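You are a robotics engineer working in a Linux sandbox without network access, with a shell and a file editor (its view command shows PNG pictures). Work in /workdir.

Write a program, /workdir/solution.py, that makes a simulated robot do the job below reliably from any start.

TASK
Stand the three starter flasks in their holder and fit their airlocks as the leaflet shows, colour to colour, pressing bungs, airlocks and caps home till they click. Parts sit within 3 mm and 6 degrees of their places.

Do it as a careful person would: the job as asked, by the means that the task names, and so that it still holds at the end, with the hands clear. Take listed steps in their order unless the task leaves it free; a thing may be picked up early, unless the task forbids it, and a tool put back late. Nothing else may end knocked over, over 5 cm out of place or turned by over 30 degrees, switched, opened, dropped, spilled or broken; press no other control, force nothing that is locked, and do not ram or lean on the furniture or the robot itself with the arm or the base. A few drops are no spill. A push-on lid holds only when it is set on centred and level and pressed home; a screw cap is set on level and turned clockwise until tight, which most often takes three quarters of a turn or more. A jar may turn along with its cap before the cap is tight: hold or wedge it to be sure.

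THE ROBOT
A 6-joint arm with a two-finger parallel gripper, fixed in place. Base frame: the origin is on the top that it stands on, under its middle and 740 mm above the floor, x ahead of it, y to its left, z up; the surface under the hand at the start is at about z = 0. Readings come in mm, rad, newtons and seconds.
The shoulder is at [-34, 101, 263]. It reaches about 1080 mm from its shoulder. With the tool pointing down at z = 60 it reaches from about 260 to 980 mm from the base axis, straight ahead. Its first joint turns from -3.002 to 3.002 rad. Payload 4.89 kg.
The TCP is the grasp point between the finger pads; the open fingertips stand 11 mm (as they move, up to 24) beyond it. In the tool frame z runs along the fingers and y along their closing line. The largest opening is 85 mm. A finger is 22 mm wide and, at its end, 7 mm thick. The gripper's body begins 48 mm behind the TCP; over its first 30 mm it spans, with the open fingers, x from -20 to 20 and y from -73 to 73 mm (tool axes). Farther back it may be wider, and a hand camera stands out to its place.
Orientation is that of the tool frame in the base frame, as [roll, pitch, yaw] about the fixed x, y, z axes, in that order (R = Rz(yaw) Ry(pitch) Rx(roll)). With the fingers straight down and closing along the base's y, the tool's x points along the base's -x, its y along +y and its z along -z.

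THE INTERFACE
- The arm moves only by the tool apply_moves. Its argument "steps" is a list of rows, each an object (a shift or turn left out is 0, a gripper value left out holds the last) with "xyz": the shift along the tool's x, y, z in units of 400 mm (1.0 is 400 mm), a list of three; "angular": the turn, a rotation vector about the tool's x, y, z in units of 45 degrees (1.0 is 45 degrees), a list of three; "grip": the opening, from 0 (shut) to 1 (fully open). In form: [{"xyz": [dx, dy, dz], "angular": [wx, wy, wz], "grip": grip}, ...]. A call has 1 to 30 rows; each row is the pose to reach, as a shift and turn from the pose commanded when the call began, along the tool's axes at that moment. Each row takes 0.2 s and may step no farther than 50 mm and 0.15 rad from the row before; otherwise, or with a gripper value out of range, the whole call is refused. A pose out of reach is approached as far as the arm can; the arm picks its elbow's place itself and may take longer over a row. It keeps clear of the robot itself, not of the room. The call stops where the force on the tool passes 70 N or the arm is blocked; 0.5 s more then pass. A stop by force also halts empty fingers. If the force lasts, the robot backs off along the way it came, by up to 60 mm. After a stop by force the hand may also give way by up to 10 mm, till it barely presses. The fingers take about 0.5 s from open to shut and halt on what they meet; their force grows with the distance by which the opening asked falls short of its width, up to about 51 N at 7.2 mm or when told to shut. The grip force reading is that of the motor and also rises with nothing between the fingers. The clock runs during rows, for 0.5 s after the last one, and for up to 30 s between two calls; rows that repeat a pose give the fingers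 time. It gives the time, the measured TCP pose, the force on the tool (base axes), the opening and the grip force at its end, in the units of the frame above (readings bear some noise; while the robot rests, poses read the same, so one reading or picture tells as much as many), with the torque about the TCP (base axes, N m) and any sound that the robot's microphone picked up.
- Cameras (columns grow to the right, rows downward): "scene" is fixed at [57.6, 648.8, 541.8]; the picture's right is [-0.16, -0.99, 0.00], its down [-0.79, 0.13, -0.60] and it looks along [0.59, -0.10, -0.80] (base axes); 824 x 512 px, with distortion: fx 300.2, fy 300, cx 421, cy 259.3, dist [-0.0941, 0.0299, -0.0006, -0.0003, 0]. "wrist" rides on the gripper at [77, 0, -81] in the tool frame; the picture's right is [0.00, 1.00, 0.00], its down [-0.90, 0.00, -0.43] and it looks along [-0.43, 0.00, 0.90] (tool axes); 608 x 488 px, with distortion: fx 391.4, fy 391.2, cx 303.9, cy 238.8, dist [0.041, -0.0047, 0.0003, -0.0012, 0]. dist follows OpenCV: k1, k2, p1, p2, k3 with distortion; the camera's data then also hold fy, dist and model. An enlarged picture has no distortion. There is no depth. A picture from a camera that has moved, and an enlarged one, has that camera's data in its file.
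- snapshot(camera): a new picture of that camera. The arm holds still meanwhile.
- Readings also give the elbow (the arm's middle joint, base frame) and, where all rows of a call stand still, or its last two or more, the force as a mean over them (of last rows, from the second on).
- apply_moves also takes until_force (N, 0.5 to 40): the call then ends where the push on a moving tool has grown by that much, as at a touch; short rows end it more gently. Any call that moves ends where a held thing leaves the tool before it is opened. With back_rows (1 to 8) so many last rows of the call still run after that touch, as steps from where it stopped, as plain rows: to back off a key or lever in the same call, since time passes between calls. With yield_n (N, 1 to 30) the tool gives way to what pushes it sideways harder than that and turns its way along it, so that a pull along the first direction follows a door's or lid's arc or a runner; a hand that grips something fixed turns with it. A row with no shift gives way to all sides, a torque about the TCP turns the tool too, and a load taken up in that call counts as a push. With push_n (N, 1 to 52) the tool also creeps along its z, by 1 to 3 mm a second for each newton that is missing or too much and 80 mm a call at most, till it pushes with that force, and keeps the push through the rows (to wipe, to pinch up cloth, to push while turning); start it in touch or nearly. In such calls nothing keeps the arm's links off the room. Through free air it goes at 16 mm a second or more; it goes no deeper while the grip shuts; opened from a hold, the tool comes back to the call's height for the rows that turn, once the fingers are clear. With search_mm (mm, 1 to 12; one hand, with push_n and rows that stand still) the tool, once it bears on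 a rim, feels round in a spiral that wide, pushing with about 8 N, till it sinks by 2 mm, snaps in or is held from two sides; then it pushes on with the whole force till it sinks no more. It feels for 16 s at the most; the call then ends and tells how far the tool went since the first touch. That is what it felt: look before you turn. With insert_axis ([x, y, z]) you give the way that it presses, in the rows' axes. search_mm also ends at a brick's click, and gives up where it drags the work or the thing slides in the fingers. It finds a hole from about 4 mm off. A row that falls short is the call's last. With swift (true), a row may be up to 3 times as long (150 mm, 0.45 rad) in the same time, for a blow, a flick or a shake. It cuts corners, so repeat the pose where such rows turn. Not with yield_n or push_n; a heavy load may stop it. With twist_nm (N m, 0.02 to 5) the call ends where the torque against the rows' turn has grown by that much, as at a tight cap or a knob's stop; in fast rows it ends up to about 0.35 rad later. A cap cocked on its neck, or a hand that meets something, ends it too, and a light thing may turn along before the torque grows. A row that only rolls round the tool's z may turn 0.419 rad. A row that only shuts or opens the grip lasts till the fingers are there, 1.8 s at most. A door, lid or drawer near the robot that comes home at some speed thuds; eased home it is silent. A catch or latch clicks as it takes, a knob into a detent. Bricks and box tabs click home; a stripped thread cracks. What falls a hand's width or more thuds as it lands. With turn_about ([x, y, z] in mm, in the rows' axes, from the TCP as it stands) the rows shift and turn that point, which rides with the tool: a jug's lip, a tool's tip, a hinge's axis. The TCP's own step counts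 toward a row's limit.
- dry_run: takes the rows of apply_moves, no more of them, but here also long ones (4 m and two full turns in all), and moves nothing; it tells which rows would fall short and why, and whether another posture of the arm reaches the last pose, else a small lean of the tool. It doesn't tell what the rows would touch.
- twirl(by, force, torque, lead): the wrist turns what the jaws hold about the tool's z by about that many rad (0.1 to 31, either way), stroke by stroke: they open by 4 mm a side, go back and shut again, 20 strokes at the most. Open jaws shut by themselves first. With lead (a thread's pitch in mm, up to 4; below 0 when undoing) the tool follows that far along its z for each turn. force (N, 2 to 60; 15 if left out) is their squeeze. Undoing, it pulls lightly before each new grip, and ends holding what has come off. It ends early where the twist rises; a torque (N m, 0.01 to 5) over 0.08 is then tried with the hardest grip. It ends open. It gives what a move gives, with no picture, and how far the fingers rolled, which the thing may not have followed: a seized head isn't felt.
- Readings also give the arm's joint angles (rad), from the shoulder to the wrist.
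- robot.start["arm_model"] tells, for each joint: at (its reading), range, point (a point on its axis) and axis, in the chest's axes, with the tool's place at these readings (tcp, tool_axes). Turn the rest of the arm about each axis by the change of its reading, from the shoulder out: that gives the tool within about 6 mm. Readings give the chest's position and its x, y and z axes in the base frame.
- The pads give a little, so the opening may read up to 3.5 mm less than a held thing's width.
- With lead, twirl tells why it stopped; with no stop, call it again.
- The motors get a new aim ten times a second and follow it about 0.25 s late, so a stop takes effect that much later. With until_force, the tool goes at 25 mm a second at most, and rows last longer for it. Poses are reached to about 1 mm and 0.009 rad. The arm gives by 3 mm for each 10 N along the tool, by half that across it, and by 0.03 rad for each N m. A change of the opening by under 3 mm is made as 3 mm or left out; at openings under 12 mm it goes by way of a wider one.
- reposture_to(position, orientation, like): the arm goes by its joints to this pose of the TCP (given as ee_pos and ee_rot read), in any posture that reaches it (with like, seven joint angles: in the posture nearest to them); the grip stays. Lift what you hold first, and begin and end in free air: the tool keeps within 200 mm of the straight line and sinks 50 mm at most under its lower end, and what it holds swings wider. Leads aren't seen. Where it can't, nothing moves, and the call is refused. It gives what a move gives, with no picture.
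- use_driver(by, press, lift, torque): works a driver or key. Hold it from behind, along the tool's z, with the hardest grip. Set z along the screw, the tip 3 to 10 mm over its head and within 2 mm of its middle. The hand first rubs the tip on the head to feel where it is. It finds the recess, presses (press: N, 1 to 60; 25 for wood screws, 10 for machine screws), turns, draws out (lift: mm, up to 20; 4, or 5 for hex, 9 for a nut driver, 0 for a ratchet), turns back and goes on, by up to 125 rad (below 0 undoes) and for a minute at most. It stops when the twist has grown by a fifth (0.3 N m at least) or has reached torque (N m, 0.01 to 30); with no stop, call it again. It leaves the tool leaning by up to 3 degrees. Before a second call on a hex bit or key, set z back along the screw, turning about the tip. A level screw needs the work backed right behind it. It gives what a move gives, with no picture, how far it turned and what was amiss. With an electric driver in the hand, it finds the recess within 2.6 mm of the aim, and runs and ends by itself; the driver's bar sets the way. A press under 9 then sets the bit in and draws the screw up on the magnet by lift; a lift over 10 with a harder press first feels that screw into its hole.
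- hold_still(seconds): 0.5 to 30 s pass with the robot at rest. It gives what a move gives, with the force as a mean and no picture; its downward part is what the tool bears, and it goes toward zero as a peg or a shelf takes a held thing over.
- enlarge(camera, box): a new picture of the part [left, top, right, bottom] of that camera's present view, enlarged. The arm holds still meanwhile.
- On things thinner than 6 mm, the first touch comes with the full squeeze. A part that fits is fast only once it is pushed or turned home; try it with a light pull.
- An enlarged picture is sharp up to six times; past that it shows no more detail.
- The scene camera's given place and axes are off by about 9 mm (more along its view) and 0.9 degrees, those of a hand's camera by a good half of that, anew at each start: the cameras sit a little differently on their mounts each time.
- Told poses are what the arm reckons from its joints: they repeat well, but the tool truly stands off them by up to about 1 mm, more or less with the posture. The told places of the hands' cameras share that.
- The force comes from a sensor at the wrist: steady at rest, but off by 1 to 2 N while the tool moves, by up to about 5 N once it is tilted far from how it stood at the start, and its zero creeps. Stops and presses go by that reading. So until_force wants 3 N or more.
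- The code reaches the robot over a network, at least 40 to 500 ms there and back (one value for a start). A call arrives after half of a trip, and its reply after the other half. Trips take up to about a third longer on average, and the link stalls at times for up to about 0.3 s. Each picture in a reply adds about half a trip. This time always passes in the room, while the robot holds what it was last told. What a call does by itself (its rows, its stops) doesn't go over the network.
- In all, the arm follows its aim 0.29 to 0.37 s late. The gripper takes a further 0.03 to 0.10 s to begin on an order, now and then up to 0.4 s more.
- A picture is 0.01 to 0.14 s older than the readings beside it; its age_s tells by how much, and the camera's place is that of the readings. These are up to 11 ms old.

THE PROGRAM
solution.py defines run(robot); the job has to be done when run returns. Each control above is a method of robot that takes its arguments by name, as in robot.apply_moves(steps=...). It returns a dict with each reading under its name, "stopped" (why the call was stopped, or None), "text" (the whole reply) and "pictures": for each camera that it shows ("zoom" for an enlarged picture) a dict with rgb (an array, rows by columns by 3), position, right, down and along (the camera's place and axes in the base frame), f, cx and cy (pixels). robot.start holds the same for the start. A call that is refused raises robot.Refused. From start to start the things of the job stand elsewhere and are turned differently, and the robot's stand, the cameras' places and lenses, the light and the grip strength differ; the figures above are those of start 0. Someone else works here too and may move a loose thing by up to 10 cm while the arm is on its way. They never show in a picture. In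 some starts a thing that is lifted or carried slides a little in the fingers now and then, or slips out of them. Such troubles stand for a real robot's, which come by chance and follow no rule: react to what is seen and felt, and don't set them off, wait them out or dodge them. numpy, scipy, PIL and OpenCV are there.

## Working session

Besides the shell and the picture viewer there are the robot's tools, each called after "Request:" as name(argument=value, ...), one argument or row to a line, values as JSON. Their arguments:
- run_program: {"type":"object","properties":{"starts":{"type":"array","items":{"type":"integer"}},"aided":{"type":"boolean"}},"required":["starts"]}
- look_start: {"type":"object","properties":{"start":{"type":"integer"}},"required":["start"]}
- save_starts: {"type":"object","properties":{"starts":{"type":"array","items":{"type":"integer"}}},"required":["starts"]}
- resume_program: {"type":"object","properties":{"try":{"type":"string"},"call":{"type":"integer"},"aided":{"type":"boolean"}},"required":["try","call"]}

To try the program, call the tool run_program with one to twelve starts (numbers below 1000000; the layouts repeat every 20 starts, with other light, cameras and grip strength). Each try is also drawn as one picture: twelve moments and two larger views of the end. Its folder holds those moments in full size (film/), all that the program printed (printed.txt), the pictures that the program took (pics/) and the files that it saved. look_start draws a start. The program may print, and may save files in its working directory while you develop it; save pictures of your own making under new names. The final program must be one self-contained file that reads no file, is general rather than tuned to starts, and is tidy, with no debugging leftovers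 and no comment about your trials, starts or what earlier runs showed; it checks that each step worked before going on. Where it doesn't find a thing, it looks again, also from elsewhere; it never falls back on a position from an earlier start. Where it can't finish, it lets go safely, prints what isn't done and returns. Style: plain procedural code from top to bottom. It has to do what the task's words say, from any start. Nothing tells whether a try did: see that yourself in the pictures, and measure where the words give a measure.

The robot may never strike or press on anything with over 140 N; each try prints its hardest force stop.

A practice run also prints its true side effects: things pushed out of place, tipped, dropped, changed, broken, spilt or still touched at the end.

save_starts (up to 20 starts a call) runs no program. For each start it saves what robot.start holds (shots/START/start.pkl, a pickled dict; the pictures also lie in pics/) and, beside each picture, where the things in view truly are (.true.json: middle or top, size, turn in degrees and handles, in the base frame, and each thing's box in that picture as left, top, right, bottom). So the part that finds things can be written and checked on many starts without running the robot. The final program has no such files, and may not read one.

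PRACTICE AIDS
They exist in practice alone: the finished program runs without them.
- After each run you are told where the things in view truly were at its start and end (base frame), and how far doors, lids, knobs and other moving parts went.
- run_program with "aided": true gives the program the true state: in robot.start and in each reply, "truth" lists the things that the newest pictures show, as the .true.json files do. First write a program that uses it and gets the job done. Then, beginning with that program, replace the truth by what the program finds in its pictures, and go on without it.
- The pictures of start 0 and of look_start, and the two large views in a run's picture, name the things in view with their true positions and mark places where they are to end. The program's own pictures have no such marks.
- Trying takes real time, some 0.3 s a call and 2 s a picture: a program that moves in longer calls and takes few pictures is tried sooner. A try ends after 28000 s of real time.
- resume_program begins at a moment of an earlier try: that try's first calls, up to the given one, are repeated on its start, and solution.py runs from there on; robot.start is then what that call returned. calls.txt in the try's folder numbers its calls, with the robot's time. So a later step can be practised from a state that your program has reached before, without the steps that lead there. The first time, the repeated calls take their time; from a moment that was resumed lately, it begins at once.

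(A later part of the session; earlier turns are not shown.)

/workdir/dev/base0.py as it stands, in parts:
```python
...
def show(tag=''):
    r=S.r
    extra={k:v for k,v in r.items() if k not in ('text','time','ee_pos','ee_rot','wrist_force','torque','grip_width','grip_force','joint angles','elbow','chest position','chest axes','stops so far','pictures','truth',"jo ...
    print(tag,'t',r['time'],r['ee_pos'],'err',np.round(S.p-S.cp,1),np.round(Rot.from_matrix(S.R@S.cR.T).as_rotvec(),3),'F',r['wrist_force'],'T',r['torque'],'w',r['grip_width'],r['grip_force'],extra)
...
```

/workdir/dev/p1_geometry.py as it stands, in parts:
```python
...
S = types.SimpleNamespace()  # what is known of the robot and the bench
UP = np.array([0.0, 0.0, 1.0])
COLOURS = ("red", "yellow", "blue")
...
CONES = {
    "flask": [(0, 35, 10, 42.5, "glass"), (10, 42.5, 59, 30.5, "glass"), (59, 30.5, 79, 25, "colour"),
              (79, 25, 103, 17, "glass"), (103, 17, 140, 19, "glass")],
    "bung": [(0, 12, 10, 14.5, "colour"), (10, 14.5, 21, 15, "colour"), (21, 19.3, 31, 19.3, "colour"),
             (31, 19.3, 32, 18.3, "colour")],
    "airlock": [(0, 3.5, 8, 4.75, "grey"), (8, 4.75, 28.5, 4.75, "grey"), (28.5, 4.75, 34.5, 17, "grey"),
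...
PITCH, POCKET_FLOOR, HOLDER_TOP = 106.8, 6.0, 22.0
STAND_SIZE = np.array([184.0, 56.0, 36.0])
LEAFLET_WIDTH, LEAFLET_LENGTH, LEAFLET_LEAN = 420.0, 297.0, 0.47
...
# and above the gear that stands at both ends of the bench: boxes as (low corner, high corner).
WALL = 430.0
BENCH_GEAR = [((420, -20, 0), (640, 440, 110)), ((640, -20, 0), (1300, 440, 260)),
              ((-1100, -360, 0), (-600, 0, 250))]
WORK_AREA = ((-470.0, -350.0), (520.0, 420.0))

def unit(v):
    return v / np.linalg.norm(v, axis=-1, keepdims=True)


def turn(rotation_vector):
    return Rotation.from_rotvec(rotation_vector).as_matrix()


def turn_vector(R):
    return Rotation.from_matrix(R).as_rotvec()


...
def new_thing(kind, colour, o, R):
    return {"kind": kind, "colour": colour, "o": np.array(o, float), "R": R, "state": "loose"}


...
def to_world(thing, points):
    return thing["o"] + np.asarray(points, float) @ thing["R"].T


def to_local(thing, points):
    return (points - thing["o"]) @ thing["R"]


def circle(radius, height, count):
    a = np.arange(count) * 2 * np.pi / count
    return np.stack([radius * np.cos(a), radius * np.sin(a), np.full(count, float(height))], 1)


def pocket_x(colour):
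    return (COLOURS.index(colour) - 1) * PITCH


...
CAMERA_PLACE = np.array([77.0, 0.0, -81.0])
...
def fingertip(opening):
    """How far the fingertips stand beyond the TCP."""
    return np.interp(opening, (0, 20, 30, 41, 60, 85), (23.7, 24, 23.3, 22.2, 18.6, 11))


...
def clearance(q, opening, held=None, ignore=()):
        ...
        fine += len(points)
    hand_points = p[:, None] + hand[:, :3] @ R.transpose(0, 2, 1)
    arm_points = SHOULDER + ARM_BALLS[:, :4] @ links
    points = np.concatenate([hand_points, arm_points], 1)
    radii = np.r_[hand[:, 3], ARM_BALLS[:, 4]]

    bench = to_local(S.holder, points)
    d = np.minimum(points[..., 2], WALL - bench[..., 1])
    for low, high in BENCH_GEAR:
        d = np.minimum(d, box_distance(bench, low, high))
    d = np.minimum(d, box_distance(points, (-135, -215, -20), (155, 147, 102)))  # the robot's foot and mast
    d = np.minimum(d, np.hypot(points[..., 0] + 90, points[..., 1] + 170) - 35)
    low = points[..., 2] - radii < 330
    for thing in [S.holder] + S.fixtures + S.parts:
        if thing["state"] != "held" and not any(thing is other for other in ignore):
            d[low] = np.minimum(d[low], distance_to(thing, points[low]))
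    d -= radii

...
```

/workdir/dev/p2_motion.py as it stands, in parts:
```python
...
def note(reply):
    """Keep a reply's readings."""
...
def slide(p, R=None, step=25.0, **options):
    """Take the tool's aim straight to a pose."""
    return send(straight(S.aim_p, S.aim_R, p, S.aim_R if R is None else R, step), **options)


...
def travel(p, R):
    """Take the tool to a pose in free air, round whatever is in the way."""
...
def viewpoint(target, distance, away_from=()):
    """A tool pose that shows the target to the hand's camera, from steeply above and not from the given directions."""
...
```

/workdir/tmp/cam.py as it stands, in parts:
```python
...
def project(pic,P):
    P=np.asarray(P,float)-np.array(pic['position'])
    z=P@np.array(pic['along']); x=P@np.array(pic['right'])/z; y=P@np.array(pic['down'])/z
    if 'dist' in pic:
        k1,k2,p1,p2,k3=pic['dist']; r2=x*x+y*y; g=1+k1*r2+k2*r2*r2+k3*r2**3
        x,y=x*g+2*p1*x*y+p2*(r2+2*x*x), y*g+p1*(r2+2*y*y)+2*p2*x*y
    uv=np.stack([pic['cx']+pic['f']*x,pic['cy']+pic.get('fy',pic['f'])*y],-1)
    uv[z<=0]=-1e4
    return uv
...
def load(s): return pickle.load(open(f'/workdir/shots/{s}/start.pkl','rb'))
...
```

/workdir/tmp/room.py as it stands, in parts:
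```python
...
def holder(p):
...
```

```bash
cd /workdir; sed -i 's/^WALL = 430.0/WALL = 440.0/' dev/p1_geometry.py
python3 - <<'EOF'
import re
s=open('dev/p1_geometry.py').read()
s=s.replace("    for low, high in BENCH_GEAR:\n","    for low, high in S.keep_out:\n")
s=s.replace("WORK_AREA = ((-470.0, -350.0), (520.0, 420.0))","UNSEEN = [((-420, -350, 0), (520, 440, 150)), ((-340, 240, 0), (300, 440, 275))]  # until it has been looked at\nWORK_AREA = ((-470.0, -350.0), (520.0, 420.0))")
open('dev/p1_geometry.py','w').write(s)
EOF
cat > dev/p3_vision.py <<'EOF'


# ---------------------------------------------------------------- pictures

# How a face looks. The first four are told by their colour; "glass" may look like anything.
LOOKS = ("red", "yellow", "blue", "grey", "bare", "glass", "hidden")
GREY, BARE, GLASS, HIDDEN = 3, 4, 5, 6
TABLE_CHROMA = np.array([0.27, 0.30])


def prepare(raw, on_hand):
    """A picture without distortion, with its camera's data."""
    lens = np.array([[raw["f"], 0, raw["cx"]], [0, raw.get("fy", raw["f"]), raw["cy"]], [0, 0, 1]], float)
    size = raw["rgb"].shape[1::-1]
    u, v = cv2.initUndistortRectifyMap(lens, np.array(raw.get("dist", [0] * 5), float), None, lens, size, cv2.CV_32F)
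    left, _, right = np.linalg.svd(np.array([raw["right"], raw["down"], raw["along"]], float))
    return {"rgb": cv2.remap(raw["rgb"].astype(np.float32), u, v, cv2.INTER_CUBIC, None, cv2.BORDER_REPLICATE),
            "outside": (u < 1) | (v < 1) | (u > size[0] - 2) | (v > size[1] - 2),
            "f": lens.diagonal()[:2], "centre": lens[:2, 2], "place": np.array(raw["position"], float),
            "axes": left @ right, "hand": (S.p, S.R, S.width) if on_hand else None}


def chroma(pic):
    rgb = np.log(np.maximum(cv2.GaussianBlur(pic["rgb"], (0, 0), 0.7), 0) + 4)
    return rgb[..., :2] - rgb[..., 1:]


def classify(pic, cast):
    """Add, for each look, a map from 0 to 1 of where the picture shows it."""
    u, v = np.moveaxis(chroma(pic) - cast, -1, 0)
    light = cv2.GaussianBlur(pic["rgb"].max(-1), (0, 0), 0.7)
    lit = (light - 28) / 16
    margins = [np.minimum.reduce([(u - 0.62) / 0.25, (u - v - 0.5) / 0.25, lit]),
               np.minimum.reduce([(v - 0.62) / 0.25, (v - 3.2 * u) / 0.3, (u + 0.25) / 0.2, lit]),
               np.minimum.reduce([(-u - v - 0.8) / 0.3, lit]),
               np.minimum.reduce([(0.27 - u - v) / 0.15, (0.27 + u + v) / 0.15, (0.3 - abs(u - v)) / 0.15,
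                                  (light - 55) / 25])]
    pic["maps"] = np.stack([np.clip(m + 0.5, 0, 1) for m in margins] + [0 * u] * 3, -1).astype(np.float32)
    pic["light"] = light
    return pic


def take_picture():
    return classify(prepare(S.robot.snapshot(camera="wrist")["pictures"]["wrist"], True), S.cast)


def camera(pic):
    """The place of a picture's camera, and its right, down and along as rows."""
    if pic["hand"] is None:
        return pic["place"], pic["axes"]
    return pic["place"] + S.mount[:3] @ pic["axes"], turn(S.mount[3:]).T @ pic["axes"]


def pixels(pic, seen):
    """Where points that are given in the camera's axes show in the picture."""
    return pic["centre"] + pic["f"] * seen[..., :2] / np.maximum(seen[..., 2:], 8)


def project(pic, points):
    place, axes = camera(pic)
    return pixels(pic, (points - place) @ axes.T)


def at_height(pic, pixel, z):
    """The point at height z that shows at a pixel."""
    place, axes = camera(pic)
    ray = np.r_[(pixel - pic["centre"]) / pic["f"], 1] @ axes
    return place + ray * (z - place[2]) / min(ray[2], -1e-3)


def sample(image, points, outside=0):
    points = points.astype(np.float32)
    return cv2.remap(image, points[..., 0], points[..., 1], cv2.INTER_LINEAR, None, cv2.BORDER_CONSTANT, outside)


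def corners(low, high):
    return np.array([(x, y, z) for x in (low[0], high[0]) for y in (low[1], high[1]) for z in (low[2], high[2])], float)


def faces_of(thing):
    """The convex pieces of a thing as (points in its own axes, look)."""
    key = thing["kind"], thing["colour"]
    if key not in S.faces:
        if thing["kind"] == "holder":
            faces = [(circle(29.4, POCKET_FLOOR + 0.2, 48) + (pocket_x(c), 0, 0), c) for c in COLOURS]
            faces += [(corners((-36, -67, HOLDER_TOP), (36, -49, HOLDER_TOP)) + (pocket_x(c), 0, 0), c) for c in COLOURS]
            faces += [(corners((164, -17, 0), (188, 17, 8)) * (side, 1, 1), "glass") for side in (-1, 1)]
        elif thing["kind"] == "stand":
            faces = [(corners(STAND_SIZE * (-0.5, -0.5, 0), STAND_SIZE * (0.5, 0.5, 1)), "bare")]
        elif thing["kind"] == "leaflet":
            sheet = corners((-LEAFLET_WIDTH / 2, 0, 0), (LEAFLET_WIDTH / 2, 0, LEAFLET_LENGTH))
            faces = [(sheet @ turn([-LEAFLET_LEAN, 0, 0]).T, "grey")]
        else:
            faces = [(np.vstack([circle(r0, h0, 40), circle(r1, h1, 40)]), thing["colour"] if look == "colour" else look)
                     for h0, r0, h1, r1, look in CONES[thing["kind"]]]
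        S.faces[key] = [(points, LOOKS.index(look)) for points, look in faces]
    return S.faces[key]


def fill(image, outline, value):
    cv2.fillConvexPoly(image, np.round(np.clip(outline, -2e4, 2e4) * 16).astype(np.int32), value, cv2.LINE_8, 4)


def hull_order(points):
    return cv2.convexHull(points.astype(np.float32), returnPoints=False)[:, 0]


def hand_mask(pic):
    """Where a picture shows nothing, or the robot's own fingers."""
    mask = pic["outside"].astype(np.uint8)
    if pic["hand"] is not None:
        p, R, width = pic["hand"]
        y, z, slack = width / 2, fingertip(width), S.mount_slack
        pad = np.vstack([corners((-11 - slack, y - slack, z - 39), (11 + slack, y + 7 + slack, z + slack)),
                         corners((-11 - slack, y, z - 39), (11 + slack, y + 14 + slack, z - 13))])
        link = np.vstack([corners((-14 - slack, y + 3, z - 42), (14 + slack, y + 20 + slack, z - 30)),
                          corners((-20 - slack, y + 3, z - 62), (20 + slack, y + 33 + slack, z - 44)),
                          corners((-20 - slack, 8, -62), (20 + slack, 30, -50))])
        for piece in (pad, link):
            for side in (-1, 1):
                outline = project(pic, p + (piece * (1, side, 1)) @ R.T)
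                fill(mask, outline[hull_order(outline)], 1)
    return mask > 0


def outlines(pic, things):
    """The things' faces in a picture, farthest first, as (thing, look, outline in pixels, outline in space)."""
    place, axes = camera(pic)
    size = np.array(pic["outside"].shape[::-1])
    found = []
    for thing in things:
        for points, look in faces_of(thing):
            points = to_world(thing, points)
            seen = (points - place) @ axes.T
            flat = pixels(pic, seen)
            if seen[:, 2].max() > 20 and np.all(flat.max(0) > 0) and np.all(flat.min(0) < size):
                order = hull_order(flat)
                depth = np.linalg.norm(points.mean(0) - place) + 1e4 * (thing["kind"] not in CONES)
                found.append((depth, thing, look, flat[order], points[order]))
    return [face[1:] for face in sorted(found, key=lambda face: -face[0])]


def draw(pic, things):
    """The picture as it is expected: the number of the face at each pixel, the faces, and each number's look."""
    faces = outlines(pic, things)
    numbers = np.zeros(pic["outside"].shape, np.uint8)
    for number, (_, _, outline, _) in enumerate(faces, 1):
        fill(numbers, outline, number)
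    numbers[hand_mask(pic)] = len(faces) + 1
    return numbers, faces, np.array([BARE] + [face[1] for face in faces] + [HIDDEN])


def known_things():
    return [S.holder] + S.fixtures + S.parts


# ---------------------------------------------------------------- measuring by edges

def find_edges(pic, drawing, things, reach):
    """Points on the things' expected edges, the edges' normals, and how far out along these they really show."""
    numbers, faces, looks = drawing
    ours = np.array([False] + [any(face[0] is thing for thing in things) for face in faces] + [False])

    def number_at(points):
        return cv2.remap(numbers, points[None].astype(np.float32), None, cv2.INTER_NEAREST, None,
                         cv2.BORDER_CONSTANT, len(faces) + 1)[0]

    found = []
    for number in np.flatnonzero(ours):
        _, look, outline, points = faces[number - 1]
        sides = np.roll(outline, -1, 0) - outline
        ends = np.cumsum(np.linalg.norm(sides, axis=1))
        if ends[-1] < 8:
            continue
        steps = np.arange(0.5, ends[-1], max(2.5, ends[-1] / 150))
        side = np.searchsorted(ends, steps)
        share = (ends[side] - steps) / np.linalg.norm(sides[side], axis=1)
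        points = share[:, None] * points[side] + (1 - share[:, None]) * np.roll(points, -1, 0)[side]
        flat, normal = project(pic, points), unit(sides[side] @ [[0, -1], [1, 0]])
        beyond = number_at(flat + 2.2 * normal)
        keep = (number_at(flat - 0.8 * normal) == number) & (looks[beyond] != look)
        keep &= (look < BARE) | (ours[beyond] & (looks[beyond] < BARE))
        for distance in (2.2, 3 + reach, -3 - reach):
            keep &= looks[number_at(flat + distance * normal)] != HIDDEN
        found.append((points[keep], flat[keep], normal[keep], np.full(keep.sum(), look), looks[beyond][keep]))
    if sum(len(face[0]) for face in found) < 6:
        return np.zeros((0, 3)), np.zeros((0, 2)), np.zeros(0)
    points, flat, normal, inner, outer = (np.concatenate(column) for column in zip(*found))

    along = np.arange(-reach - 3, reach + 3.1, 0.5)
    maps = sample(pic["maps"][..., :4], flat[:, None] + along[:, None] * normal[:, None])
    sign = (inner[:, None] == np.arange(4)).astype(float) - (outer[:, None] == np.arange(4))
    total = np.cumsum(np.sum(maps * sign[:, None], -1), 1)
    step = (2 * total[:, 6:-6] - total[:, :-12] - total[:, 12:]) / 6
    best = np.argmax(step * (1 - 0.3 * (along[6:-6] / reach) ** 2), 1)
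    offset = along[6:-6][best] + 0.25

    # The edge lies where the colour is half way between those on its two sides.
    along = np.arange(-3, 3.1, 0.5)
    rgb = sample(pic["rgb"], flat[:, None] + (offset[:, None] + along)[..., None] * normal[:, None])
    inside, outside = rgb[:, :3].mean(1, keepdims=True), rgb[:, -3:].mean(1, keepdims=True)
    mix = np.sum((rgb - outside) * (inside - outside), -1) / (np.sum((inside - outside) ** 2, -1) + 1)
    fine = 0.5 * np.clip(mix[:, 2:-2], -0.2, 1.2).sum(1) - 2.25
    keep = step[np.arange(len(best)), best] > 0.35
    return points[keep], normal[keep], (offset + np.clip(fine, -1.5, 1.5))[keep]


def freedom(things, pivot, frame, shifts, turns):
    """Things that move as one: by about these shifts along a frame's axes, and these turns about them at a pivot."""
    return {"things": things, "pivot": np.array(pivot, float), "frame": frame,
            "spread": np.r_[np.broadcast_to(shifts, 3), np.broadcast_to(turns, 3)] + 1e-6}


def adjust(pics, groups, reaches=(10, 5, 3, 2), calibrate=False):
    """Move the groups, and the camera on its mount if asked, till their edges fit; gives each one's fitting points."""
    spread = np.concatenate([group["spread"] for group in groups] + [calibrate * np.repeat([5, 0.012], 3) + 1e-6])
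    moved = np.r_[np.zeros(6 * len(groups)), calibrate * S.mount]
    others = [thing for thing in known_things() if not any(thing is t for g in groups for t in g["things"])]
    fitting = np.zeros(len(groups), int)
    for reach in reaches:
        rows, offsets, weights, owners = [], [], [], []
        for pic in pics:
            place, axes = camera(pic)
            drawing = draw(pic, others + [thing for group in groups for thing in group["things"]])
            for i, group in enumerate(groups):
                points, normal, offset = find_edges(pic, drawing, group["things"], reach)
                seen = (points - place) @ axes.T
                normal = normal * pic["f"] / seen[:, 2:]
                slope = np.c_[normal, -np.sum(normal * seen[:, :2], 1) / seen[:, 2]]
                row = np.zeros((len(points), len(spread)))
                row[:, 6 * i:6 * i + 3] = slope @ axes @ group["frame"]
                row[:, 6 * i + 3:6 * i + 6] = np.cross(points - group["pivot"], slope @ axes) @ group["frame"]
                row[:, -6:] = -np.c_[slope, np.cross(seen, slope)]
                rows.append(row * spread)
                offsets.append(offset)
                weights.append(np.full(len(points), 4 / (1 + len(points) / 40)))
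                owners.append(np.full(len(points), i))
        rows, offsets, weights, owners = (np.concatenate(column) for column in (rows, offsets, weights, owners))
        misfit = 0 * offsets
        for tolerance in np.geomspace(reach, max(0.7, reach / 5), 6):
            weighted = rows.T * weights / (1 + (misfit / tolerance) ** 2) ** 2
            step = np.linalg.solve(weighted @ rows + np.eye(len(spread)), weighted @ offsets - moved / spread)
            misfit = offsets - rows @ step
        step *= spread
        moved += step
        for i, group in enumerate(groups):
            shift, twist = group["frame"] @ step[6 * i:6 * i + 3], turn(group["frame"] @ step[6 * i + 3:6 * i + 6])
            for thing in group["things"]:
                thing["o"] = group["pivot"] + shift + twist @ (thing["o"] - group["pivot"])
                thing["R"] = twist @ thing["R"]
            group["pivot"] = group["pivot"] + shift
            fitting[i] = np.sum(abs(misfit[owners == i]) < 1.2)
        if calibrate:
            S.mount = moved[-6:].copy()
    return fitting


# ---------------------------------------------------------------- finding things

def top_view(pics, images, grid):
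    """The mean of the pictures' images at the points of a grid in space; 0 where none of them sees."""
    total, count = 0, 0
    for pic, image in zip(pics, images):
        flat = project(pic, grid)
        seen = 1 - sample(hand_mask(pic).astype(np.float32), flat, 1)[..., None]
        total, count = total + seen * sample(image, flat).reshape(*grid.shape[:2], -1), count + seen
    return (total / np.maximum(count, 1)).astype(np.float32)


def best_match(view, grid, pattern, radius, yaws):
    """The place and turn on a grid at which a pattern of weights fits a top view best, and how well."""
    cell = np.linalg.norm(grid[1, 0] - grid[0, 0])
    x, y = np.mgrid[-int(radius / cell):int(radius / cell) + 1, -int(radius / cell):int(radius / cell) + 1] * cell
    best = (-np.inf,)
    for yaw in yaws:
        weights = pattern(x * np.cos(yaw) + y * np.sin(yaw), y * np.cos(yaw) - x * np.sin(yaw))
        fit = sum(cv2.filter2D(view[..., i], -1, w.astype(np.float32), borderType=cv2.BORDER_CONSTANT)
                  for i, w in enumerate(weights))
        if fit.max() > best[0]:
            best = fit.max(), grid[np.unravel_index(fit.argmax(), fit.shape)] * (1, 1, 0), yaw
    return best


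def share(region):
    return region / max(region.sum(), 1)


def holder_pattern(x, y):
    weights = []
    for colour in COLOURS:
        radius, along = np.hypot(x - pocket_x(colour), y), abs(x - pocket_x(colour))
        label = (along < 36) & (abs(y + 58) < 9)
        around = ((radius > 35) & (radius < 44)) | ((along < 50) & (abs(y + 79) < 6)) | ((abs(along - 50) < 7) & (abs(y + 58) < 9))
        weights.append((share(radius < 29) + share(label) - 2 * share(around)) / 6)
    return weights


def grid_of(low, high, z, cell):
    x, y = np.mgrid[low[0]:high[0]:cell, low[1]:high[1]:cell]
    return np.stack([x, y, 0 * x + z], -1)


def find_holder(pics, low=(-500, -1100), high=(1150, 1100), cell=6.0):
    grid = grid_of(low, high, 13, cell)
    view = top_view(pics, [pic["maps"][..., :3] for pic in pics], grid)
    fit, place, yaw = best_match(view, grid, holder_pattern, 180, np.radians(np.arange(0, 360, 3)))
    return fit, new_thing("holder", None, place, turn(yaw * UP))
EOF
cat > dev/survey0.py <<'EOF'

def begin(robot):
    S.robot, S.held, S.grasp, S.clicked, S.opening = robot, None, None, False, 85.0
    S.fixtures, S.parts, S.faces, S.keep_out = [], [], {}, BENCH_GEAR + UNSEEN
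    S.mount, S.mount_slack, S.cast = np.zeros(6), 7.0, np.zeros(2)
    S.random = np.random.default_rng(0)
    note(robot.start)
    S.aim_p, S.aim_R = S.p, S.R

def run(robot):
    import pickle, time
    begin(robot)
    log=[]
    def shot(tag):
        r=robot.snapshot(camera='wrist'); log.append((tag,r['pictures']['wrist'],S.p,S.R,S.width,r.get('truth')))
        pickle.dump(log,open('log.pkl','wb'))
    log.append(('scene',robot.start['pictures']['scene'],S.p,S.R,S.width,robot.start.get('truth')))
    log.append(('start',robot.start['pictures']['wrist'],S.p,S.R,S.width,robot.start.get('truth')))
    scene=classify(prepare(robot.start['pictures']['scene'],False),np.zeros(2))
    fit,S.holder=find_holder([scene])
    print(fit,S.holder['o'],S.holder['R'][:,0])
    slide(np.r_[S.p[:2],max(S.p[2],360)],step=45)
    spots=[(-240,-130,480),(30,-140,480),(300,-130,480),(300,210,480),(30,130,480),(-240,210,480)]
    spots=[(to_world(S.holder,(x,y,0)),d) for x,y,d in spots]
    seen=[]
    while spots:
        i=int(np.argmin([np.linalg.norm(p-S.p) for p,d in spots])); p,d=spots.pop(i)
        try:
            travel(*viewpoint(p,d))
        except Trouble as e:
            print('trouble',e); continue
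        print(S.reply['time'],to_local(S.holder,S.p).round(),(S.p-S.aim_p).round(1),turn_vector(S.R@S.aim_R.T).round(4),time.process_time())
        shot('survey')
    for k in range(3):
        travel(*viewpoint(S.holder['o'],340,seen))
        seen.append(unit(S.p+S.R@CAMERA_PLACE-S.holder['o']))
        print(S.reply['time'],to_local(S.holder,S.p).round(),(S.p-S.aim_p).round(1),turn_vector(S.R@S.aim_R.T).round(4),time.process_time())
        shot('holder')
EOF
cat > tmp/t1.py <<'EOF'
import sys,time; sys.path.insert(0,'tmp')
for f in ('p1_geometry','p2_motion','p3_vision','survey0'): exec(compile(open(f'dev/{f}.py').read(),f,'exec'))
from cam import load
import pickle
np.set_printoptions(precision=3,suppress=True,linewidth=200)
H=pickle.load(open('tmp/holders.pkl','rb'))
class Rb: pass
for s in map(int,sys.argv[1:]):
    r=Rb(); r.start=load(s); begin(r); t=time.time()
    scene=classify(prepare(r.start['pictures']['scene'],False),np.zeros(2))
    fit,h=find_holder([scene])
    w=r.start['pictures']['wrist']
    print(s,round(float(fit),2),h['o'],(h['o'][:2]-H[s%20][0]).round(),np.degrees(np.arctan2(h['R'][1,0],h['R'][0,0])).round(),round(time.time()-t,1),S.R.T@(np.array(w['position'])-S.p),S.R.T@np.array(w['along']),w['f'],w['rgb'].shape)
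EOF
python3 tmp/t1.py $(seq 0 59)
```

```text
0 0.52 [184. 478.   0.] [ -4. -14.] 90.0 1.6 [ 76.681   0.206 -80.523] [-0.432 -0.001  0.902] 391.4 (488, 608, 3)
1 0.4 [ 760. -236.    0.] [ 3. 13.] 180.0 1.6 [ 77.     -0.121 -80.4  ] [-0.43  -0.002  0.903] 391.4 (488, 608, 3)
2 0.61 [ 436. -134.    0.] [ 1. 13.] 0.0 1.5 [ 77.3    -0.095 -80.5  ] [-0.428  0.001  0.904] 391.4 (488, 608, 3)
3 0.53 [184. 490.   0.] [-5. -2.] 90.0 1.5 [ 76.601   0.431 -79.9  ] [-0.429  0.001  0.903] 391.4 (488, 608, 3)
4 0.37 [ 772. -272.    0.] [ 51. -73.] 180.0 1.5 [ 77.      0.075 -79.9  ] [-0.43   0.     0.903] 391.4 (488, 608, 3)
5 0.62 [136. 550.   0.] [-7.  3.] 90.0 1.5 [ 76.7     0.298 -80.4  ] [-0.431 -0.     0.902] 391.4 (488, 608, 3)
6 0.66 [142. 556.   0.] [-6. 16.] 90.0 1.5 [ 77.3     0.202 -80.7  ] [-0.43  -0.     0.903] 391.4 (488, 608, 3)
7 0.74 [142. 556.   0.] [1. 5.] 90.0 1.5 [ 76.5    -0.219 -80.2  ] [-0.429  0.     0.903] 391.4 (488, 608, 3)
8 0.8 [244. 544.   0.] [4. 1.] 90.0 1.5 [ 76.4     0.026 -80.   ] [-0.43  -0.001  0.903] 391.4 (488, 608, 3)
9 0.47 [ 874. -296.    0.] [ 29. -23.] 177.0 1.5 [ 76.9    -0.193 -80.   ] [-0.431  0.     0.903] 391.4 (488, 608, 3)
10 0.72 [142. 538.   0.] [ 3. -6.] 90.0 1.5 [ 76.7     0.478 -80.1  ] [-0.429 -0.001  0.903] 391.4 (488, 608, 3)
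11 0.67 [244. 532.   0.] [ 1. -1.] 90.0 1.5 [ 77.     -0.075 -80.   ] [-0.43   0.001  0.903] 391.4 (488, 608, 3)
12 0.79 [ 262. -344.    0.] [2. 4.] -90.0 1.5 [ 76.8    0.36 -80.6 ] [-0.43   0.     0.903] 391.4 (488, 608, 3)
13 0.64 [ 496. -188.    0.] [1. 1.] -3.0 1.5 [ 77.2   -0.21 -79.9 ] [-0.431  0.     0.902] 391.4 (488, 608, 3)
14 0.58 [136. 538.   0.] [ 4. -1.] 90.0 1.5 [ 76.599  -0.574 -80.2  ] [-0.431  0.     0.902] 391.4 (488, 608, 3)
15 0.59 [250. 550.   0.] [3. 9.] 90.0 1.5 [ 77.3     0.024 -80.3  ] [-0.43  -0.001  0.903] 391.4 (488, 608, 3)
16 0.66 [208. 526.   0.] [ 8. -7.] 90.0 1.5 [ 76.5     0.011 -79.9  ] [-0.432 -0.001  0.902] 391.4 (488, 608, 3)
17 0.64 [142. 556.   0.] [2. 4.] 90.0 1.6 [ 77.1     0.473 -79.999] [-0.43  -0.001  0.903] 391.4 (488, 608, 3)
18 0.73 [136. 490.   0.] [-16.   1.] 87.0 1.7 [ 76.7    -0.499 -80.   ] [-0.429 -0.002  0.903] 391.4 (488, 608, 3)
19 0.6 [196. 538.   0.] [8. 0.] 90.0 1.9 [ 76.5     0.126 -80.1  ] [-0.429 -0.001  0.903] 391.4 (488, 608, 3)
20 0.49 [190. 484.   0.] [ 2. -8.] 90.0 2.0 [ 77.061   0.21  -80.046] [-0.43  -0.002  0.903] 391.4 (488, 608, 3)
21 0.59 [ 754. -254.    0.] [-3. -5.] 180.0 2.0 [ 76.74   -0.397 -80.353] [-0.428 -0.001  0.904] 391.4 (488, 608, 3)
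22 0.56 [ 442. -134.    0.] [ 7. 13.] -3.0 1.8 [ 77.061   0.216 -80.346] [-0.43  -0.001  0.903] 391.4 (488, 608, 3)
23 0.61 [196. 490.   0.] [ 7. -2.] 90.0 1.9 [ 76.4    -0.007 -79.9  ] [-0.43  -0.001  0.903] 391.4 (488, 608, 3)
24 0.24 [634.  -8.   0.] [-87. 191.] 18.0 1.9 [ 77.3     0.018 -80.4  ] [-0.429  0.     0.903] 391.4 (488, 608, 3)
25 0.72 [142. 532.   0.] [ -1. -15.] 90.0 1.9 [ 77.1     0.013 -80.   ] [-0.43  -0.001  0.903] 391.4 (488, 608, 3)
26 0.54 [148. 538.   0.] [ 0. -2.] 90.0 1.9 [ 76.7    -0.516 -79.9  ] [-0.429  0.     0.903] 391.4 (488, 608, 3)
27 0.58 [142. 556.   0.] [1. 5.] 90.0 2.0 [ 77.2     0.384 -80.2  ] [-0.429 -0.002  0.903] 391.4 (488, 608, 3)
28 0.7 [226. 538.   0.] [-14.  -5.] 90.0 2.0 [ 77.1     0.013 -80.5  ] [-0.431  0.001  0.902] 391.4 (488, 608, 3)
29 0.61 [ 832. -266.    0.] [-13.   7.] 180.0 2.1 [ 77.4    -0.284 -80.   ] [-0.43  -0.001  0.903] 391.4 (488, 608, 3)
30 0.62 [136. 544.   0.] [-3.  0.] 90.0 2.0 [ 77.4     0.109 -80.3  ] [-0.432 -0.001  0.902] 391.4 (488, 608, 3)
31 0.57 [238. 532.   0.] [-5. -1.] 90.0 2.0 [ 76.9    -0.275 -80.5  ] [-0.429  0.     0.903] 391.4 (488, 608, 3)
32 0.73 [ 268. -344.    0.] [8. 4.] -90.0 1.9 [ 76.3    -0.087 -80.3  ] [-0.43  -0.001  0.903] 391.4 (488, 608, 3)
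33 0.64 [ 502. -182.    0.] [7. 7.] 0.0 2.0 [ 76.941  -0.43  -80.054] [-0.431 -0.001  0.902] 391.4 (488, 608, 3)
34 0.58 [124. 544.   0.] [-8.  5.] 90.0 2.2 [ 76.561   0.136 -80.547] [-0.431  0.     0.902] 391.4 (488, 608, 3)
35 0.62 [232. 544.   0.] [-15.   3.] 90.0 2.0 [ 77.5     0.144 -79.9  ] [-0.43   0.     0.903] 391.4 (488, 608, 3)
36 0.68 [208. 538.   0.] [8. 5.] 90.0 2.0 [ 77.14   -0.344 -80.156] [-0.432 -0.002  0.902] 391.4 (488, 608, 3)
37 0.67 [148. 544.   0.] [ 8. -8.] 90.0 2.0 [ 76.4    -0.193 -80.   ] [-0.43  -0.     0.903] 391.4 (488, 608, 3)
38 0.71 [166. 490.   0.] [14.  1.] 87.0 2.2 [ 76.76   -0.222 -79.747] [-0.43  -0.     0.903] 391.4 (488, 608, 3)
39 0.61 [184. 544.   0.] [-4.  6.] 87.0 2.2 [ 76.6   -0.13 -80.5 ] [-0.43  -0.     0.903] 391.4 (488, 608, 3)
40 0.51 [190. 508.   0.] [ 2. 16.] 90.0 2.2 [ 76.399   0.454 -80.3  ] [-0.432 -0.003  0.902] 391.4 (488, 608, 3)
41 0.58 [ 754. -260.    0.] [ -3. -11.] 180.0 2.8 [ 77.2    -0.041 -80.1  ] [-0.43  -0.001  0.903] 391.4 (488, 608, 3)
42 0.55 [ 430. -158.    0.] [ -5. -11.] -3.0 2.0 [ 77.    -0.37 -80.2 ] [-0.43   0.001  0.903] 391.4 (488, 608, 3)
43 0.53 [190. 496.   0.] [1. 4.] 90.0 2.5 [ 76.5     0.026 -80.   ] [-0.43  -0.001  0.903] 391.4 (488, 608, 3)
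44 0.44 [ 754. -266.    0.] [ 33. -67.] 177.0 2.0 [ 77.34   -0.205 -80.355] [-0.429 -0.001  0.904] 391.4 (488, 608, 3)
45 0.63 [154. 568.   0.] [11. 21.] 90.0 2.1 [ 76.4     0.398 -80.1  ] [-0.429 -0.002  0.903] 391.4 (488, 608, 3)
46 0.59 [142. 532.   0.] [-6. -8.] 90.0 2.2 [ 76.701  -0.902 -79.999] [-0.431  0.001  0.902] 391.4 (488, 608, 3)
47 0.74 [136. 538.   0.] [ -5. -13.] 87.0 2.4 [ 76.999  -0.57  -79.9  ] [-0.431  0.002  0.902] 391.4 (488, 608, 3)
48 0.74 [244. 544.   0.] [4. 1.] 90.0 1.9 [ 76.54   -0.226 -80.453] [-0.43   0.     0.903] 391.4 (488, 608, 3)
49 0.54 [ 832. -266.    0.] [-13.   7.] 180.0 1.9 [ 76.1    -0.192 -79.8  ] [-0.431 -0.     0.902] 391.4 (488, 608, 3)
50 0.74 [136. 550.   0.] [-3.  6.] 90.0 1.9 [ 76.74   -0.427 -80.254] [-0.43   0.001  0.903] 391.4 (488, 608, 3)
51 0.64 [238. 538.   0.] [-5.  5.] 90.0 1.9 [ 77.801  -0.266 -79.7  ] [-0.429  0.002  0.903] 391.4 (488, 608, 3)
52 0.56 [ 256. -362.    0.] [ -4. -14.] -90.0 2.0 [ 77.2    -0.204 -79.9  ] [-0.43   0.001  0.903] 391.4 (488, 608, 3)
53 0.57 [ 490. -182.    0.] [-5.  7.] 0.0 2.1 [ 77.3    -0.025 -80.4  ] [-0.43  -0.001  0.903] 391.4 (488, 608, 3)
54 0.57 [130. 538.   0.] [-2. -1.] 90.0 1.9 [ 76.799  -0.47  -80.2  ] [-0.431  0.001  0.902] 391.4 (488, 608, 3)
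55 0.52 [256. 532.   0.] [ 9. -9.] 90.0 1.9 [ 76.801   0.325 -80.4  ] [-0.431 -0.     0.902] 391.4 (488, 608, 3)
56 0.68 [184. 538.   0.] [-16.   5.] 90.0 2.2 [ 76.9     0.279 -80.   ] [-0.43  -0.002  0.903] 391.4 (488, 608, 3)
57 0.77 [130. 556.   0.] [-10.   4.] 90.0 2.0 [ 77.1    0.21 -80.1 ] [-0.431  0.     0.903] 391.4 (488, 608, 3)
58 0.73 [148. 490.   0.] [-4.  1.] 90.0 2.3 [ 76.899  -0.67  -80.5  ] [-0.432  0.     0.902] 391.4 (488, 608, 3)
59 0.08 [ 22. 190.   0.] [-166. -348.] 126.0 2.0 [ 77.     -0.522 -80.4  ] [-0.43  -0.001  0.903] 391.4 (488, 608, 3)
```

```bash
cd /workdir; python3 -c "
import cv2,numpy as np
ims=[cv2.imread(f'shots/{s}/pics/000_scene.png') for s in (24,59,4,1)]
cv2.imwrite('tmp/a.png',np.vstack([np.hstack(ims[:2]),np.hstack(ims[2:])]))"
```

```text
(no output)
```

View /workdir/tmp/a.png

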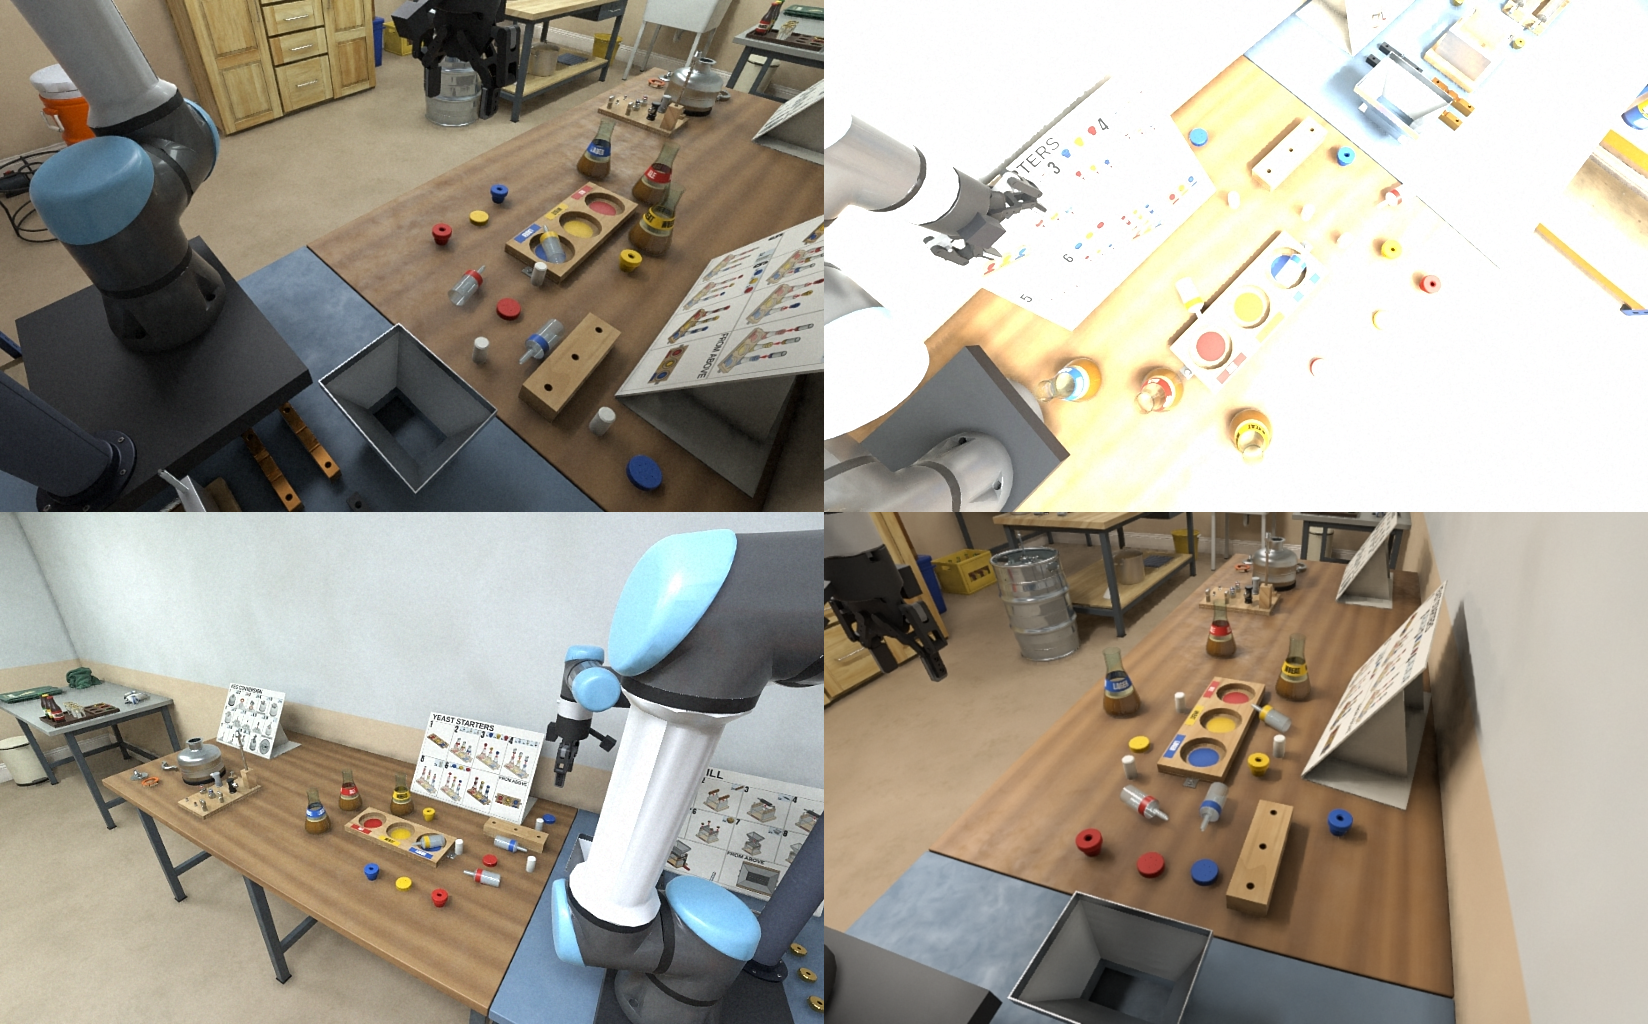

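```bash
cd /workdir; python3 - <<'EOF'
s=open('dev/p3_vision.py').read()
s=s.replace('''def best_match(view, grid, pattern, radius, yaws):
    """The place and turn on a grid at which a pattern of weights fits a top view best, and how well."""''','''def best_match(view, grid, pattern, radius, yaws):
    """The place and turn at which a pattern fits all layers of a top view best, and how well."""''')
s=s.replace('''        fit = sum(cv2.filter2D(view[..., i], -1, w.astype(np.float32), borderType=cv2.BORDER_CONSTANT)
                  for i, w in enumerate(weights))
''','''        fits = [cv2.filter2D(view[..., i], -1, w.astype(np.float32), borderType=cv2.BORDER_CONSTANT)
                for i, w in enumerate(weights)]
        fit = np.prod(np.maximum(fits, 0.02), 0) ** (1 / len(fits))
''')
s=s.replace("- 2 * share(around)) / 6)","- 2 * share(around)) / 2)")
s=s.replace('''    view = top_view(pics, [pic["maps"][..., :3] for pic in pics], grid)
''','''    tints = [np.clip(chroma(pic) @ [[1, -1.6, -0.9], [-1, 1, -0.9]] + (0, 0.1, 0), 0, 1) for pic in pics]
    view = top_view(pics, [tint.astype(np.float32) for tint in tints], grid)
''')
open('dev/p3_vision.py','w').write(s)
EOF
sed -i 's/(1300, 440, 260)/(1300, 440, 275)/' dev/p1_geometry.py
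python3 tmp/t1.py $(seq 0 59) | cut -c1-48 | paste - - -
```

```text
0 0.48 [184. 478.   0.] [ -4. -14.] 90.0 2.4 [ 7	1 0.36 [ 760. -236.    0.] [ 3. 13.] 180.0 2.6 [	2 0.56 [ 436. -134.    0.] [ 1. 13.] 0.0 2.5 [ 7
3 0.49 [184. 490.   0.] [-5. -2.] 90.0 2.3 [ 76.	4 0.33 [ 766. -272.    0.] [ 45. -73.] 180.0 2.0	5 0.59 [136. 544.   0.] [-7. -3.] 90.0 2.1 [ 76.
6 0.62 [142. 556.   0.] [-6. 16.] 90.0 2.0 [ 77.	7 0.72 [142. 556.   0.] [1. 5.] 90.0 2.0 [ 76.5 	8 0.77 [244. 544.   0.] [4. 1.] 90.0 2.0 [ 76.4 
9 0.45 [ 874. -296.    0.] [ 29. -23.] 177.0 2.2	10 0.69 [142. 538.   0.] [ 3. -6.] 90.0 2.7 [ 76	11 0.67 [244. 532.   0.] [ 1. -1.] 90.0 2.1 [ 77
12 0.75 [ 262. -344.    0.] [2. 4.] -90.0 2.2 [ 	13 0.62 [ 496. -188.    0.] [1. 1.] -3.0 2.0 [ 7	14 0.55 [136. 538.   0.] [ 4. -1.] 90.0 2.3 [ 76
15 0.53 [250. 550.   0.] [3. 9.] 90.0 2.0 [ 77.3	16 0.6 [208. 526.   0.] [ 8. -7.] 90.0 2.1 [ 76.	17 0.57 [142. 556.   0.] [2. 4.] 90.0 2.3 [ 77.1
18 0.72 [136. 490.   0.] [-16.   1.] 87.0 2.0 [ 	19 0.57 [196. 538.   0.] [8. 0.] 90.0 2.0 [ 76.5	20 0.45 [190. 484.   0.] [ 2. -8.] 90.0 2.0 [ 77
21 0.55 [ 754. -254.    0.] [-3. -5.] 180.0 2.0 	22 0.51 [ 442. -134.    0.] [ 7. 13.] -3.0 2.0 [	23 0.56 [196. 490.   0.] [ 7. -2.] 90.0 2.1 [ 76
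24 0.26 [ 766. -230.    0.] [ 45. -31.] 180.0 2.	25 0.67 [142. 526.   0.] [ -1. -21.] 90.0 1.9 [ 	26 0.46 [148. 538.   0.] [ 0. -2.] 90.0 1.9 [ 76
27 0.54 [142. 556.   0.] [1. 5.] 90.0 1.9 [ 77.2	28 0.61 [226. 538.   0.] [-14.  -5.] 90.0 1.9 [ 	29 0.58 [ 832. -266.    0.] [-13.   7.] 180.0 2.
30 0.59 [136. 544.   0.] [-3.  0.] 90.0 2.1 [ 77	31 0.54 [244. 532.   0.] [ 1. -1.] 90.0 2.0 [ 76	32 0.68 [ 268. -344.    0.] [8. 4.] -90.0 1.9 [ 
33 0.59 [ 502. -182.    0.] [7. 7.] 0.0 2.1 [ 76	34 0.5 [124. 544.   0.] [-8.  5.] 93.0 2.0 [ 76.	35 0.55 [232. 544.   0.] [-15.   3.] 90.0 2.0 [ 
36 0.66 [208. 538.   0.] [8. 5.] 90.0 2.0 [ 77.1	37 0.57 [148. 544.   0.] [ 8. -8.] 90.0 2.0 [ 76	38 0.66 [166. 490.   0.] [14.  1.] 90.0 2.0 [ 76
39 0.54 [184. 544.   0.] [-4.  6.] 90.0 2.2 [ 76	40 0.5 [190. 508.   0.] [ 2. 16.] 90.0 2.0 [ 76.	41 0.57 [ 754. -260.    0.] [ -3. -11.] 180.0 1.
42 0.52 [ 430. -158.    0.] [ -5. -11.] -3.0 1.9	43 0.45 [190. 496.   0.] [1. 4.] 90.0 2.0 [ 76.5	44 0.35 [ 754. -266.    0.] [ 33. -67.] 180.0 1.
45 0.57 [154. 568.   0.] [11. 21.] 90.0 2.4 [ 76	46 0.52 [142. 532.   0.] [-6. -8.] 90.0 2.1 [ 76	47 0.7 [136. 538.   0.] [ -5. -13.] 87.0 2.0 [ 7
48 0.67 [244. 550.   0.] [4. 7.] 90.0 1.9 [ 76.5	49 0.55 [ 832. -266.    0.] [-13.   7.] 180.0 1.	50 0.71 [136. 550.   0.] [-3.  6.] 90.0 1.9 [ 76
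51 0.6 [238. 538.   0.] [-5.  5.] 90.0 1.9 [ 77.	52 0.55 [ 256. -362.    0.] [ -4. -14.] -90.0 1.	53 0.54 [ 490. -182.    0.] [-5.  7.] 0.0 2.0 [ 
54 0.5 [130. 538.   0.] [-2. -1.] 90.0 1.9 [ 76.	55 0.44 [256. 538.   0.] [ 9. -3.] 90.0 1.9 [ 76	56 0.63 [184. 538.   0.] [-16.   5.] 90.0 1.9 [ 
57 0.74 [130. 556.   0.] [-10.   4.] 90.0 1.9 [ 	58 0.71 [148. 490.   0.] [-4.  1.] 90.0 1.9 [ 76	59 0.16 [190. 544.   0.] [2. 6.] 90.0 2.2 [ 77. 
```

```bash
cd /workdir; cat dev/p1_geometry.py dev/p2_motion.py dev/p3_vision.py dev/survey0.py > solution.py
```

```text
(no output)
```

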